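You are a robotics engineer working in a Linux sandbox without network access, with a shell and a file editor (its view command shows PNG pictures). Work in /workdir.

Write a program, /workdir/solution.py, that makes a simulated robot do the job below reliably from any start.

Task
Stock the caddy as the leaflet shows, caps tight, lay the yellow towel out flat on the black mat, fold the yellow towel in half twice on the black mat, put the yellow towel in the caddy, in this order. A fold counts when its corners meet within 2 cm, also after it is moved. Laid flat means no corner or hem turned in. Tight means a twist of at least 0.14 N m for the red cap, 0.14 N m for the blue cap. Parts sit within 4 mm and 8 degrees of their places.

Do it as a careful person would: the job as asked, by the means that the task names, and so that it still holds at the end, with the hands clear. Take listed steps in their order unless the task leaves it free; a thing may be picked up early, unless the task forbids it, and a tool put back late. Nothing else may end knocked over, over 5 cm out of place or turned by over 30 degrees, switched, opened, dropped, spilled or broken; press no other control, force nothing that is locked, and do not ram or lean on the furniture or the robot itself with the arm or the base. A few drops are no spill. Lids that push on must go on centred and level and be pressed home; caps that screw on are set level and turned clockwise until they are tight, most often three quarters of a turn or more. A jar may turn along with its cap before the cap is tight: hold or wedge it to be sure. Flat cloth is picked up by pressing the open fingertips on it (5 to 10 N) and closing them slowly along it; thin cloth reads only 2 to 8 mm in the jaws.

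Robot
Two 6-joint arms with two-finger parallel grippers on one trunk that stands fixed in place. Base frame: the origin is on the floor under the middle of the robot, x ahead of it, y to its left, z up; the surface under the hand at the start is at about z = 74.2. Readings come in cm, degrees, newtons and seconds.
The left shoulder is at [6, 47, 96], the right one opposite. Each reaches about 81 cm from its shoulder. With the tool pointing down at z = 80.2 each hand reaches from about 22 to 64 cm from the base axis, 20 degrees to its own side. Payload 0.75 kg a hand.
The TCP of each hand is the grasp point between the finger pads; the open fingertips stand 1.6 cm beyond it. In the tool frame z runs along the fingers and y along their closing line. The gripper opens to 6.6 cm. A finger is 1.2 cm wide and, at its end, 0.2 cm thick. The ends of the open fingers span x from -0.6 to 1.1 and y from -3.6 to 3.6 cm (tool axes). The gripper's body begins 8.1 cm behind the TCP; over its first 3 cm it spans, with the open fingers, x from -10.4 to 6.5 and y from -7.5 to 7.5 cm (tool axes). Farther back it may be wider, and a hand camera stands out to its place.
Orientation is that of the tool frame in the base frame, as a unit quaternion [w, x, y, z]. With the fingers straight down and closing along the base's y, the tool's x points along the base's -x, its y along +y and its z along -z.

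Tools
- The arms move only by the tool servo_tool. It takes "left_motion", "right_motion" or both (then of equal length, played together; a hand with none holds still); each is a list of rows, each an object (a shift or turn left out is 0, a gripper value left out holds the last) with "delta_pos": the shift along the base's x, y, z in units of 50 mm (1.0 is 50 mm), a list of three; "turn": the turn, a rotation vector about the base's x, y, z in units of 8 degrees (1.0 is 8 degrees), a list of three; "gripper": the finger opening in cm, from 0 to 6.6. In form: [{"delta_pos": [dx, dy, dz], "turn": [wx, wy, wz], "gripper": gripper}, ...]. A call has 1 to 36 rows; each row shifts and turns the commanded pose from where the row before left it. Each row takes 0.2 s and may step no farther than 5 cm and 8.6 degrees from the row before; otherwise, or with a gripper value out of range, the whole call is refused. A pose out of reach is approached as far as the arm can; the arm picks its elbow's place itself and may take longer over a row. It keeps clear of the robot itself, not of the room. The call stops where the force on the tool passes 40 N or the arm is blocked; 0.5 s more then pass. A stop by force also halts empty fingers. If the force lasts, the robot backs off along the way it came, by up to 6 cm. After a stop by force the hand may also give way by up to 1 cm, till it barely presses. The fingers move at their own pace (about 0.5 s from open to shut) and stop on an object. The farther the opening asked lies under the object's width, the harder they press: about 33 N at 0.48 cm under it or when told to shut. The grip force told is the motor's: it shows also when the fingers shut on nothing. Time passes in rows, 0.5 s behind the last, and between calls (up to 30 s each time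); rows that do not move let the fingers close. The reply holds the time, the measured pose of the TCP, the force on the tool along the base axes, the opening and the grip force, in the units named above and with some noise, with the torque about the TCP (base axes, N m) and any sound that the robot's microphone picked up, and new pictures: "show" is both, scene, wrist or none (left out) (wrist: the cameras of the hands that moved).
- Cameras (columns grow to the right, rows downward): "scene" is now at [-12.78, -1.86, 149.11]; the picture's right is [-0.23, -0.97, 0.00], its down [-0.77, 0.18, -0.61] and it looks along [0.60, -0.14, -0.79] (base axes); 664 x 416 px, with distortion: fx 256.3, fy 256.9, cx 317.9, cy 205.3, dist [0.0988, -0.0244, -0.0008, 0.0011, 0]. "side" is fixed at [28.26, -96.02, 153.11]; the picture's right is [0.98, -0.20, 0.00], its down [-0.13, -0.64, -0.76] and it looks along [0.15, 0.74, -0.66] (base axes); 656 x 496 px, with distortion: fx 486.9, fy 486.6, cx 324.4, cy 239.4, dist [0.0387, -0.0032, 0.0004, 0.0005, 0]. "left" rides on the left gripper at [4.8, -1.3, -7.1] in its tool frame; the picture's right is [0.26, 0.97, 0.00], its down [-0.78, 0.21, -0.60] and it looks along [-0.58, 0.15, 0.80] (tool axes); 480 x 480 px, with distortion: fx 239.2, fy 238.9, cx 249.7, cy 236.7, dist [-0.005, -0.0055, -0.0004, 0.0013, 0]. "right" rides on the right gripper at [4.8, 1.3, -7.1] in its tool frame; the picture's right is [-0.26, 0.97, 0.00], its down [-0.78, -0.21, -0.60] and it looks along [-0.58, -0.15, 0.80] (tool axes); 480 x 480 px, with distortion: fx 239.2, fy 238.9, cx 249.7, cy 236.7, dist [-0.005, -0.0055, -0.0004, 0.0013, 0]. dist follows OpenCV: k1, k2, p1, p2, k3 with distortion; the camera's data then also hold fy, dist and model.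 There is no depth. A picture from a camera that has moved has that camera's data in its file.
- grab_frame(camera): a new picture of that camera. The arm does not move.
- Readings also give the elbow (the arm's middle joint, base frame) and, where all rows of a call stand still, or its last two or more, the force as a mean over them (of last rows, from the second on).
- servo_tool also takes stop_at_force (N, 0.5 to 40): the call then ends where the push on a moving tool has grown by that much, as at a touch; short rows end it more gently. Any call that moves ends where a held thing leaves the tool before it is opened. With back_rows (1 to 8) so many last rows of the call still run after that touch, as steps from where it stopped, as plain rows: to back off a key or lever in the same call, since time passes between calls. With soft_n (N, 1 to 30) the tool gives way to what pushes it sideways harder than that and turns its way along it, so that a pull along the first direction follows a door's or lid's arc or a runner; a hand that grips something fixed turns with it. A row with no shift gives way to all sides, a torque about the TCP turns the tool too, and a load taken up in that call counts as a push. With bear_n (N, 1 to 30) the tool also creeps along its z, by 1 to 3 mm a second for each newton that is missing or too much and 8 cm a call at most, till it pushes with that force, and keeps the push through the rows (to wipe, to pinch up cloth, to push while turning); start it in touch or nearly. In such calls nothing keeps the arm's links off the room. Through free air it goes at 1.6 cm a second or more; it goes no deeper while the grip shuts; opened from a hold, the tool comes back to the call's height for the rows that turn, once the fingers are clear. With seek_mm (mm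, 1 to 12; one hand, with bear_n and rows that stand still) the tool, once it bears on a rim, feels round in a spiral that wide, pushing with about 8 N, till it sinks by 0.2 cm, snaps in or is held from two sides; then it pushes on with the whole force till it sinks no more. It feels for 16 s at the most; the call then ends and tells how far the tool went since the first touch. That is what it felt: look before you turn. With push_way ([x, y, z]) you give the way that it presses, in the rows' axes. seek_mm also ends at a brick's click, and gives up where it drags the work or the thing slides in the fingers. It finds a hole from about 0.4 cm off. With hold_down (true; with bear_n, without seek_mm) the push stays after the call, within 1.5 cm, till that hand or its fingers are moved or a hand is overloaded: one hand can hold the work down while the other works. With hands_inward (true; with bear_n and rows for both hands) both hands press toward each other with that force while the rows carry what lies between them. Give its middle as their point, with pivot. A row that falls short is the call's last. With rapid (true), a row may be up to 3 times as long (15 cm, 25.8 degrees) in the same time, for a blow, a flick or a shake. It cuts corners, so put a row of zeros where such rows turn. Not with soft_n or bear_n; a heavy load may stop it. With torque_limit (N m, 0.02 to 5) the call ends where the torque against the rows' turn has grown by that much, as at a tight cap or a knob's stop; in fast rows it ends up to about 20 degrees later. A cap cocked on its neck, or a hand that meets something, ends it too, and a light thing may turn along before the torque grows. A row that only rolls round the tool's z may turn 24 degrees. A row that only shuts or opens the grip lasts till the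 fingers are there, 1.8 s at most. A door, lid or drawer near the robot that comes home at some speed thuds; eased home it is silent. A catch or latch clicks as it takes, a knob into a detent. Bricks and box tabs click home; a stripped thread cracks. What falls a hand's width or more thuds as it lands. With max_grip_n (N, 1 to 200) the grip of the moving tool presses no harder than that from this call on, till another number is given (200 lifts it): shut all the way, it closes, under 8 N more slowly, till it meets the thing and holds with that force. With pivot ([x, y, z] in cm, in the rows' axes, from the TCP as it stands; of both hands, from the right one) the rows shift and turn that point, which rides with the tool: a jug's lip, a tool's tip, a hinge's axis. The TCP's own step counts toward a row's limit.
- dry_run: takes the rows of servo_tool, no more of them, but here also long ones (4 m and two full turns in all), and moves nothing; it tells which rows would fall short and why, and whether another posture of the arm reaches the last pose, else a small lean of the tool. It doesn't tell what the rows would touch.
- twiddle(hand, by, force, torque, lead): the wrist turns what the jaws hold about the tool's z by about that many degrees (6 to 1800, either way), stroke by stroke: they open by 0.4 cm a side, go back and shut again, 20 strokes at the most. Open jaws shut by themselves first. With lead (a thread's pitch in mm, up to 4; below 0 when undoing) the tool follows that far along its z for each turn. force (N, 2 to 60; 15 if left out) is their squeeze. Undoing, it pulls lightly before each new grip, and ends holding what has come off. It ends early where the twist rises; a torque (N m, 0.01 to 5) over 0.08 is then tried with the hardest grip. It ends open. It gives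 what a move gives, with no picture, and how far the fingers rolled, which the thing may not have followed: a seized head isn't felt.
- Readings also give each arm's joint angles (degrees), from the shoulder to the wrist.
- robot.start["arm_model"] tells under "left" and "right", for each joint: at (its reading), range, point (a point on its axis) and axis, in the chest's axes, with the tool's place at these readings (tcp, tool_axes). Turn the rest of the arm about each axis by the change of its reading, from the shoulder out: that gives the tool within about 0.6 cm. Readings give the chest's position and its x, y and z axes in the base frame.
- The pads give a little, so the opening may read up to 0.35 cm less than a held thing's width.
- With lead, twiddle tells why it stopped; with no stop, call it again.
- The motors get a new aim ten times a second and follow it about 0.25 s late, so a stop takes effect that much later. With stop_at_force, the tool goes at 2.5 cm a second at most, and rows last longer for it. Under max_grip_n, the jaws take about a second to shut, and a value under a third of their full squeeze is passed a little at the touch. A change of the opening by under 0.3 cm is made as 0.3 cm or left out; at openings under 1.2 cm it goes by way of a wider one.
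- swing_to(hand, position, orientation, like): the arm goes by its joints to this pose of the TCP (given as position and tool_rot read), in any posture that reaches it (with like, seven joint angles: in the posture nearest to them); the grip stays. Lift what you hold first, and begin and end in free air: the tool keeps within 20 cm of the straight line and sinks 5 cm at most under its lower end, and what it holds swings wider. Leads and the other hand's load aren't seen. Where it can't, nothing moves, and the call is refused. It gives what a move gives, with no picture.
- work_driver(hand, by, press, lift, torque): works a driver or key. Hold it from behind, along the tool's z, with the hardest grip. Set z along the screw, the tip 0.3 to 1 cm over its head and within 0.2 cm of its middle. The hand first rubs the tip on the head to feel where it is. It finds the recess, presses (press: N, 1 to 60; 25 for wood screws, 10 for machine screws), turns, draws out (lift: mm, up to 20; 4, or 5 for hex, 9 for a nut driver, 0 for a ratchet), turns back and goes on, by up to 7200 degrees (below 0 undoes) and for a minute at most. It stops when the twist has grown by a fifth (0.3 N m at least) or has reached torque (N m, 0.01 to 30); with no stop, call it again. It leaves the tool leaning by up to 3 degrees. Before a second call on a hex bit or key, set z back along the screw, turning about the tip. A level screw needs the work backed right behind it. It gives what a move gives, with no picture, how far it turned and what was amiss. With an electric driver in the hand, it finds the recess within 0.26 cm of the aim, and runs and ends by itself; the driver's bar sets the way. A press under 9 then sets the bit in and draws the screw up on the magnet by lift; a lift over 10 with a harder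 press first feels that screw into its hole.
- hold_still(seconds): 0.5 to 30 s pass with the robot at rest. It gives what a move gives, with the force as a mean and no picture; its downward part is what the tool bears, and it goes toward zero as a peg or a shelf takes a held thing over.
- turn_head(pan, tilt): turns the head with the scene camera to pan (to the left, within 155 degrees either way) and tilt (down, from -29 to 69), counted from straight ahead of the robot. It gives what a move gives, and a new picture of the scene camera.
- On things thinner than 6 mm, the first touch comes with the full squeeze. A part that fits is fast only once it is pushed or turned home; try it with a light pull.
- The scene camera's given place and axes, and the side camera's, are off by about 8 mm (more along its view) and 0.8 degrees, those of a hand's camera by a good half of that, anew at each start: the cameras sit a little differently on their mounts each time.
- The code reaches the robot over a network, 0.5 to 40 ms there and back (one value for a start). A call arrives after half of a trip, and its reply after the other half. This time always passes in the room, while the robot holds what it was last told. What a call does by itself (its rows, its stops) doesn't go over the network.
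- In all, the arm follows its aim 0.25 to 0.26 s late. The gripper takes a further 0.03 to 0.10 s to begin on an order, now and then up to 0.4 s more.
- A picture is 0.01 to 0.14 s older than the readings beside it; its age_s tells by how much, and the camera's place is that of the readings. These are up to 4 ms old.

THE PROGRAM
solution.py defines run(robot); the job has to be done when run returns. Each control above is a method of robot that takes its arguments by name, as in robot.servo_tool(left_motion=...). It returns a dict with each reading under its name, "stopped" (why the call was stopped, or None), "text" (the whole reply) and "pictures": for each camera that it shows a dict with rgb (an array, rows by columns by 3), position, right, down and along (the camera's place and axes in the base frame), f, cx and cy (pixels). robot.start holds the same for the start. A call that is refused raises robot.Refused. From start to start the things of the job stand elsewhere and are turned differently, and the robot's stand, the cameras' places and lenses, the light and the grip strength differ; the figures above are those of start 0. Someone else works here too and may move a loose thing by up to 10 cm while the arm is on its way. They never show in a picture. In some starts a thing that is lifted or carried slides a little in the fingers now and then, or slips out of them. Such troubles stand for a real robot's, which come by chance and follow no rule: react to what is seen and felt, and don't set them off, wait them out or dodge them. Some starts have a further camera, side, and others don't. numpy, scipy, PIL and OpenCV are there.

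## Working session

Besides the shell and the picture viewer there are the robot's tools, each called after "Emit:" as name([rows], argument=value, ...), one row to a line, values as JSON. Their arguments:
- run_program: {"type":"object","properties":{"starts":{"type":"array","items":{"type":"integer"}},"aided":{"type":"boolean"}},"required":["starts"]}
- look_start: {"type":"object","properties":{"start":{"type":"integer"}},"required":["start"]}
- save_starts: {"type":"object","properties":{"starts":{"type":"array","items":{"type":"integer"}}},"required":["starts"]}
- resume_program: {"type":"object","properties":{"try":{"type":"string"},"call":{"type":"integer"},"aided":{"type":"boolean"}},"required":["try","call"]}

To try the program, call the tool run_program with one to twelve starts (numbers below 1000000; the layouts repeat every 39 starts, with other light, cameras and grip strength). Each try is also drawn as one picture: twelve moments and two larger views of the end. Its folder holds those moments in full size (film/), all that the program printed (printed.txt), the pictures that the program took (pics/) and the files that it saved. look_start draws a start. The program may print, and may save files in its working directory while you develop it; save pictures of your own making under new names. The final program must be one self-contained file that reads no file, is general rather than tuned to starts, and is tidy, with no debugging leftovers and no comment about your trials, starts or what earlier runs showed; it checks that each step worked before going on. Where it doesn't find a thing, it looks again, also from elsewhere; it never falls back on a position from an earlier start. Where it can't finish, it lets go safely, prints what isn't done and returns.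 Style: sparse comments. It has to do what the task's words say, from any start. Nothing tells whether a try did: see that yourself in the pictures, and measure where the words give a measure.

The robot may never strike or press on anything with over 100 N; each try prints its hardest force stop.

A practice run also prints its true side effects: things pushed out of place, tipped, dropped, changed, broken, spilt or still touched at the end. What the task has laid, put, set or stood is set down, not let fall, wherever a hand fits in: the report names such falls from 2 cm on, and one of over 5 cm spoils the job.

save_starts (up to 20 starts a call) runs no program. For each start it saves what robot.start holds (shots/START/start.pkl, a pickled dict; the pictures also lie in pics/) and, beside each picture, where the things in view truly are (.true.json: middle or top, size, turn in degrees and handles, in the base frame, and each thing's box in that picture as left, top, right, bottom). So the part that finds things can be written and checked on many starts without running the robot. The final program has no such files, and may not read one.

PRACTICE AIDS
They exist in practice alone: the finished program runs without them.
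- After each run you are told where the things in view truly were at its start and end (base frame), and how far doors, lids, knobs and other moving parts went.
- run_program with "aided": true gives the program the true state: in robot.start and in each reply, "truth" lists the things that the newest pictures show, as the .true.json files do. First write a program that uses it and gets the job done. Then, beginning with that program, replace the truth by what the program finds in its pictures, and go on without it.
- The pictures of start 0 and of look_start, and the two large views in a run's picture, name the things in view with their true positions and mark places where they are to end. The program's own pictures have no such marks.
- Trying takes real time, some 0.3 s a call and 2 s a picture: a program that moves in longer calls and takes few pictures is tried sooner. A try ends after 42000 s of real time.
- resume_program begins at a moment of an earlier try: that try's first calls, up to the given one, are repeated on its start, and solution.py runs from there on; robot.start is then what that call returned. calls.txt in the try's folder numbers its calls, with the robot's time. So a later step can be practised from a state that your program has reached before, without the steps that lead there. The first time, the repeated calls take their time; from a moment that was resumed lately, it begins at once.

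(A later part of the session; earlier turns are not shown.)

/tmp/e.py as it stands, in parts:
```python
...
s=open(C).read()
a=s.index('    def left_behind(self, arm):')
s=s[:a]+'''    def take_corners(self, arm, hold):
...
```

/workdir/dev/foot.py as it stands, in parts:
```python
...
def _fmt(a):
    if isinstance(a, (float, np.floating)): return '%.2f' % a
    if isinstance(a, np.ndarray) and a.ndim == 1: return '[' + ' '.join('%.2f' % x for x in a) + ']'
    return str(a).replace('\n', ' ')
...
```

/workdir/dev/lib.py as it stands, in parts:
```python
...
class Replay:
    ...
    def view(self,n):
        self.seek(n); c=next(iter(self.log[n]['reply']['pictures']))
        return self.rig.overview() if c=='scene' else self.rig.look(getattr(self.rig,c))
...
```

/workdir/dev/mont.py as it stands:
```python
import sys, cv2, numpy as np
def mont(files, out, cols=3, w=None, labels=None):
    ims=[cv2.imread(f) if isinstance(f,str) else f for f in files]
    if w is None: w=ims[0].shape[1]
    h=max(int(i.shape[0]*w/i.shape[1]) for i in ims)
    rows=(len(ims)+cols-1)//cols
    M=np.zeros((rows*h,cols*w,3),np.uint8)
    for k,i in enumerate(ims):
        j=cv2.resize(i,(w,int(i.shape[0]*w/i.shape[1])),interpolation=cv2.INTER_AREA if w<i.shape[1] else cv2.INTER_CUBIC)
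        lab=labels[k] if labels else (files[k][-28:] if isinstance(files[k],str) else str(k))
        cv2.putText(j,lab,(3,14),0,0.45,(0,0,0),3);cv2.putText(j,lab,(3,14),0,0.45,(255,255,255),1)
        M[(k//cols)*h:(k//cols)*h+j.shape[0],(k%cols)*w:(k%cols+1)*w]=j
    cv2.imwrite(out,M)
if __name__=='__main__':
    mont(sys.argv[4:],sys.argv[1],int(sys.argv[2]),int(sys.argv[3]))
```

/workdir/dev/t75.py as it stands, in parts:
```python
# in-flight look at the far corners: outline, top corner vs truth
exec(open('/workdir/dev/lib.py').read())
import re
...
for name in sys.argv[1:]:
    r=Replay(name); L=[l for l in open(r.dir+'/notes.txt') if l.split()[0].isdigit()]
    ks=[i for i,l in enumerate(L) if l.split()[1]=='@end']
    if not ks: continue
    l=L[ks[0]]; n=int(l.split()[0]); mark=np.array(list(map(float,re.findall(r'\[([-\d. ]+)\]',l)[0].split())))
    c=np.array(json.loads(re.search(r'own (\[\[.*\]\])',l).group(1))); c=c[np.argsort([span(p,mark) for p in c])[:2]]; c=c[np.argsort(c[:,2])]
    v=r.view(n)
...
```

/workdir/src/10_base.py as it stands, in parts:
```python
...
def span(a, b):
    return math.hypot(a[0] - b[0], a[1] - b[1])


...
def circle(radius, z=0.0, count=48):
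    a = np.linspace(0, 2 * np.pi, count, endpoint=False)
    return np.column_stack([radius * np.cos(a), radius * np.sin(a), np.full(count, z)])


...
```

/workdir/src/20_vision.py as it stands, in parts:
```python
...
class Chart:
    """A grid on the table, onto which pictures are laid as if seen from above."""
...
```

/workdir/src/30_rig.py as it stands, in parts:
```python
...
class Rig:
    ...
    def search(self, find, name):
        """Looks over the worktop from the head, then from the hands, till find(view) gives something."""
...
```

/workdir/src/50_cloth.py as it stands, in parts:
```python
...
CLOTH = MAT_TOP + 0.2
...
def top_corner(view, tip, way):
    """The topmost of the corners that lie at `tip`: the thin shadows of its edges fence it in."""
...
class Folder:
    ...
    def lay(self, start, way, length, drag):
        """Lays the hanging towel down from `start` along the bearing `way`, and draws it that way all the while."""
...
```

View /workdir/v/a.png

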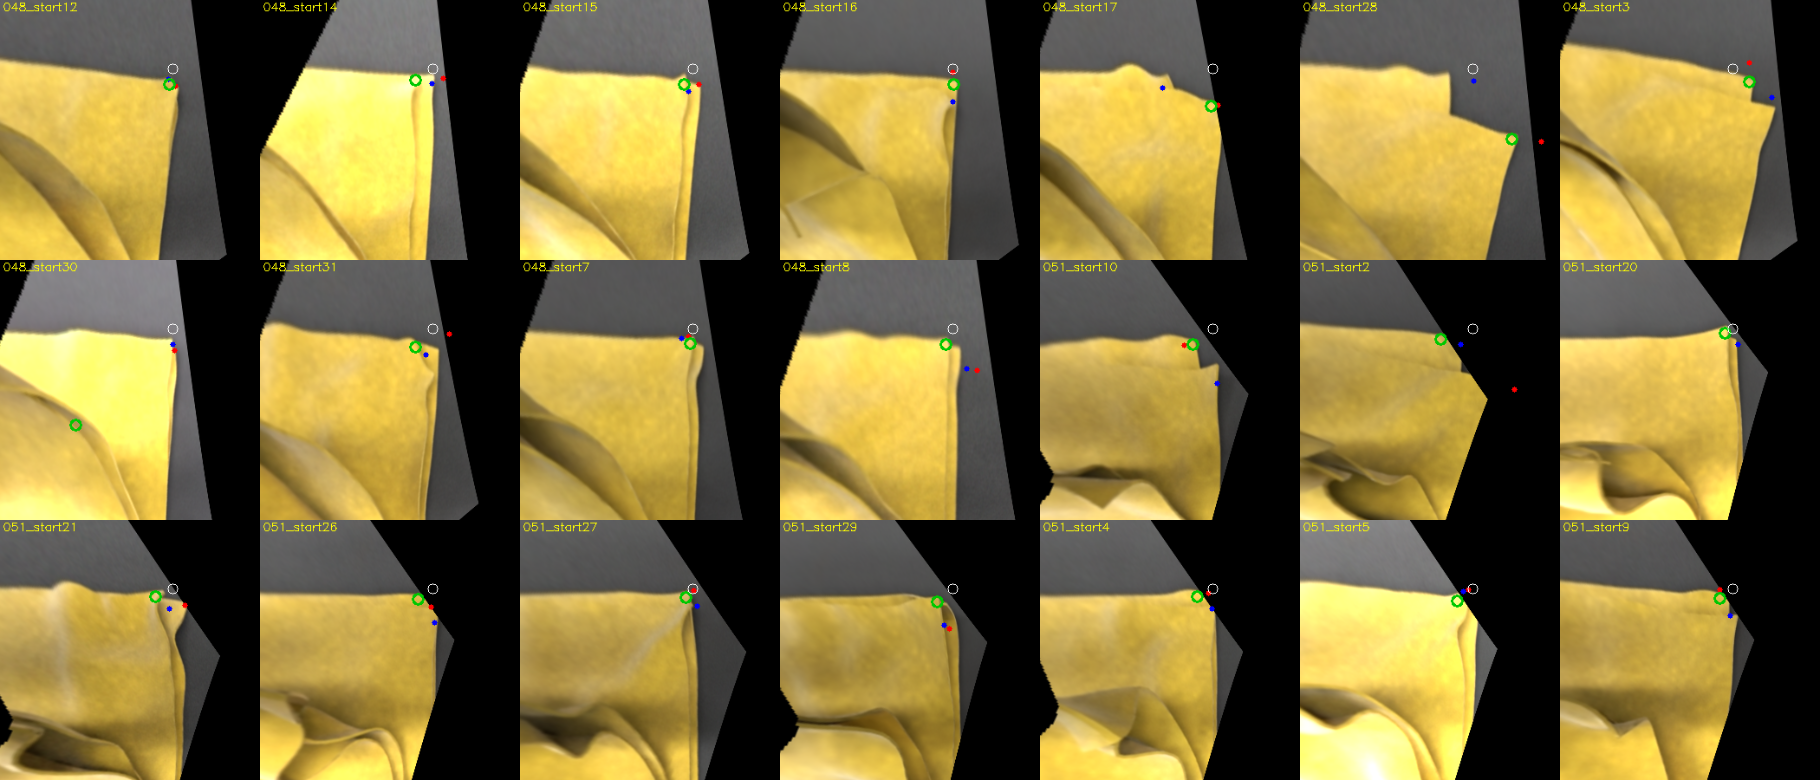

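```bash
cd /workdir; cat > dev/t76.py <<'E'
# fold 1: marks vs truth, and top_corner in the '@ironed' snaps
exec(open('/workdir/dev/lib.py').read())
import re
own=lambda l:np.array(json.loads(re.search(r'own (\[\[.*\]\])',l).group(1)))
vecs=lambda l:[np.array(list(map(float,s.split()))) for s in re.findall(r'\[([-\d. ]+)\]',l)]
ims=[]
for name in sys.argv[1:]:
    r=Replay(name); L=[l for l in open(r.dir+'/notes.txt') if l.split()[0].isdigit()]
    ks=[i for i,l in enumerate(L) if l.split()[1]=='ends']
    if not ks: continue
    e=ks[0]; marks=[vecs(l)[0] for l in L[:e] if l.split()[1]=='find'][-2:]; ov=own([l for l in L[:e] if '@over' in l][-1])
    ir=[l for l in L[e:] if l.split()[1]=='@ironed'][:2]; fr=own([l for l in L[e:] if l.split()[1]=='@freed'][-0 if 0 else 1]); s=name
    for mark,l,way in ((marks[1],ir[0],135),(marks[0],ir[1],45)):
        k=np.argsort([span(p,mark) for p in own(l)])[:2]; k=k[np.argsort(ov[k,2])]; c=own(l)[k]; v=r.view(int(l.split()[0]))
        try: t=top_corner(v,mark,way)
        except Failure: t=mark*np.nan
        s+=' | mark-low %s freed %s ironed %s z %.1f top-true %s'%(_fmt((mark-c[0])[:2].round(1)),_fmt((fr[k[1]]-fr[k[0]])[:2]),_fmt((c[1]-c[0])[:2]),c[1,2]-74,_fmt((t-c[1])[:2]))
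        ch=Chart(mark-[6,4,0],mark+[6,8,0],0.05); im=np.dstack([ch.lay(v,v.rgb[...,k],CLOTH+.3) for k in (2,1,0)]); im=np.ascontiguousarray(np.clip(im*1.2,0,255).astype(np.uint8)[::-1,::-1]); H=im.shape[0]
        px=lambda q:(int(im.shape[1]-1-(q[1]-ch.low[1])/.05),int(H-1-(q[0]-ch.low[0])/.05))
        for p,col in ((c[0],(0,0,255)),(c[1],(255,0,0))): cv2.circle(im,px(p),3,col,-1)
        if t[0]==t[0]: cv2.circle(im,px(t),6,(0,200,0),2)
        cv2.circle(im,px(mark),6,(255,255,255),1); cv2.putText(im,name,(3,12),0,.45,(0,255,255),1); ims.append(cv2.resize(im,(180,180)))
    print(re.sub(r'(\.\d)\d',r'\1',s))
ims+=[0*ims[0]]*(-len(ims)%10)
cv2.imwrite('/workdir/v/a.png',np.vstack([np.hstack(ims[i:i+10]) for i in range(0,len(ims),10)]))
E
python3 dev/t76.py $(cd runs; ls -d 048_start* 051_start*) 2>&1 | grep -v '^[0-9]* \(mount\|cal\)'
```

```text
048_start12 | mark-low [0.3 -0.8] freed [0.3 0.1] ironed [-0.1 0.4] z 0.5 top-true [-0.1 -0.8] | mark-low [-0.4 0.1] freed [-1.0 2.0] ironed [-1.2 0.5] z 0.9 top-true [0.1 -0.0]
048_start14 | mark-low [0.1 0.1] freed [-0.3 0.3] ironed [-0.5 0.7] z 0.7 top-true [0.1 0.8] | mark-low [-0.3 -0.3] freed [-0.7 0.9] ironed [-0.3 -0.2] z 1.3 top-true [0.3 0.3]
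048_start15 | mark-low [0.3 -0.3] freed [-1.1 0.4] ironed [-1.1 0.3] z 1.5 top-true [0.9 -0.0] | mark-low [-0.4 -0.3] freed [0.3 0.9] ironed [0.4 0.4] z 1.6 top-true [0.7 0.1]
048_start16 | mark-low [-0.1 -0.4] freed [-2.1 0.8] ironed [-1.4 -0.1] z 0.6 top-true [0.5 0.0] | mark-low [-0.4 -0.5] freed [0.0 -0.1] ironed [0.4 -1.0] z 0.9 top-true [-0.0 0.0]
048_start17 | mark-low [-0.6 -1.8] freed [-0.8 -1.5] ironed [-0.6 -3.1] z 0.3 top-true [-0.2 -0.2] | mark-low [-0.3 0.1] freed [-0.2 0.1] ironed [-0.4 -0.7] z 0.6 top-true [0.5 0.2]
048_start28 | mark-low [0.9 0.6] freed [-0.3 0.4] ironed [-0.1 0.0] z 1.2 top-true [0.5 1.3] | mark-low [1.1 -0.1] freed [0.3 0.3] ironed [-0.3 -2.4] z 1.2 top-true [0.9 0.8]
048_start3 | mark-low [-0.3 -0.7] freed [-0.4 0.1] ironed [-0.6 0.2] z 1.0 top-true [-0.5 -0.3] | mark-low [-0.1 -0.1] freed [0.5 1.0] ironed [0.4 0.2] z 0.5 top-true [-0.7 0.2]
048_start30 | mark-low [0.5 -0.7] freed [0.6 -0.2] ironed [0.1 0.1] z 0.9 top-true [-0.2 0.0] | mark-low [0.2 -0.6] freed [1.1 0.6] ironed [1.0 0.3] z 0.6 top-true [-0.8 0.1]
048_start31 | mark-low [-0.5 0.4] freed [-1.3 0.9] ironed [-1.4 1.0] z 0.5 top-true [-0.5 -0.0] | mark-low [-1.3 0.3] freed [-0.8 0.8] ironed [-0.4 0.5] z 0.8 top-true [-0.3 0.5]
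048_start7 | mark-low [0.3 -1.0] freed [-0.1 0.5] ironed [0.0 0.9] z 0.7 top-true [-0.2 -0.7] | mark-low [-0.5 -0.3] freed [0.3 -0.1] ironed [0.2 -0.5] z 1.4 top-true [0.2 -0.5]
048_start8 | mark-low [1.7 0.3] freed [-0.1 0.8] ironed [-0.1 0.6] z 0.6 top-true [0.9 0.2] | mark-low [1.2 0.1] freed [0.6 1.7] ironed [0.3 0.6] z 0.6 top-true [1.1 -0.0]
051_start1 | mark-low [0.4 0.1] freed [-1.2 1.3] ironed [-1.5 1.8] z 0.5 top-true [1.3 0.1] | mark-low [0.5 -0.5] freed [-0.3 0.5] ironed [-1.0 -1.0] z 0.3 top-true [0.6 -0.1]
051_start10 | mark-low [0.8 -1.1] freed [-0.1 -0.2] ironed [0.1 0.1] z 1.3 top-true [0.6 -0.2] | mark-low [0.4 0.1] freed [-0.8 0.9] ironed [-0.6 0.4] z 0.7 top-true [0.6 -0.0]
051_start2 | mark-low [0.9 -0.5] freed [0.2 0.2] ironed [0.2 0.4] z 0.8 top-true [-0.1 0.0] | mark-low [-0.2 -0.6] freed [0.9 1.2] ironed [0.5 1.2] z 0.6 top-true [1.0 -0.4]
051_start20 | mark-low [0.6 -0.3] freed [-0.8 0.4] ironed [-0.7 -0.1] z 1.3 top-true [0.5 0.2] | mark-low [0.7 0.6] freed [0.1 1.1] ironed [-0.1 0.0] z 1.3 top-true [1.0 0.4]
051_start21 | mark-low [0.8 -0.2] freed [0.4 1.7] ironed [0.1 2.3] z 0.5 top-true [0.1 0.3] | mark-low [0.1 0.0] freed [0.8 0.9] ironed [0.7 0.5] z 1.2 top-true [0.3 0.0]
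051_start26 | mark-low [0.8 -0.9] freed [-0.6 0.5] ironed [-0.6 0.1] z 0.8 top-true [0.7 -0.6] | mark-low [0.5 -0.5] freed [-0.3 0.7] ironed [-0.3 -0.5] z 0.3 top-true [1.1 0.0]
051_start27 | mark-low [0.2 -0.7] freed [-0.2 0.2] ironed [-0.4 -0.3] z 0.9 top-true [-0.1 0.3] | mark-low [-0.4 -0.4] freed [1.1 1.0] ironed [1.0 0.3] z 0.6 top-true [-0.7 0.2]
051_start29 | mark-low [1.6 -1.0] freed [1.2 1.0] ironed [0.9 0.1] z 1.7 top-true [1.3 -0.6] | mark-low [0.1 -0.5] freed [-1.0 0.7] ironed [-1.0 0.2] z 1.6 top-true [0.8 -0.3]
051_start4 | mark-low [0.1 -0.4] freed [-0.4 0.2] ironed [-0.4 0.6] z 0.9 top-true [-0.0 -0.6] | mark-low [0.9 -0.9] freed [0.2 0.0] ironed [0.3 -1.1] z 1.5 top-true [0.3 -0.1]
051_start5 | mark-low [0.2 -0.9] freed [-0.5 0.6] ironed [-0.4 0.3] z 1.1 top-true [-0.2 -0.4] | mark-low [-0.4 -0.6] freed [0.8 0.5] ironed [0.5 -0.2] z 0.4 top-true [-0.0 -0.1]
051_start9 | mark-low [0.1 -0.2] freed [0.0 1.1] ironed [-0.2 1.0] z 0.8 top-true [-0.1 -0.6] | mark-low [-0.1 -0.2] freed [0.2 0.9] ironed [0.3 0.5] z 0.5 top-true [-0.3 -0.1]
```

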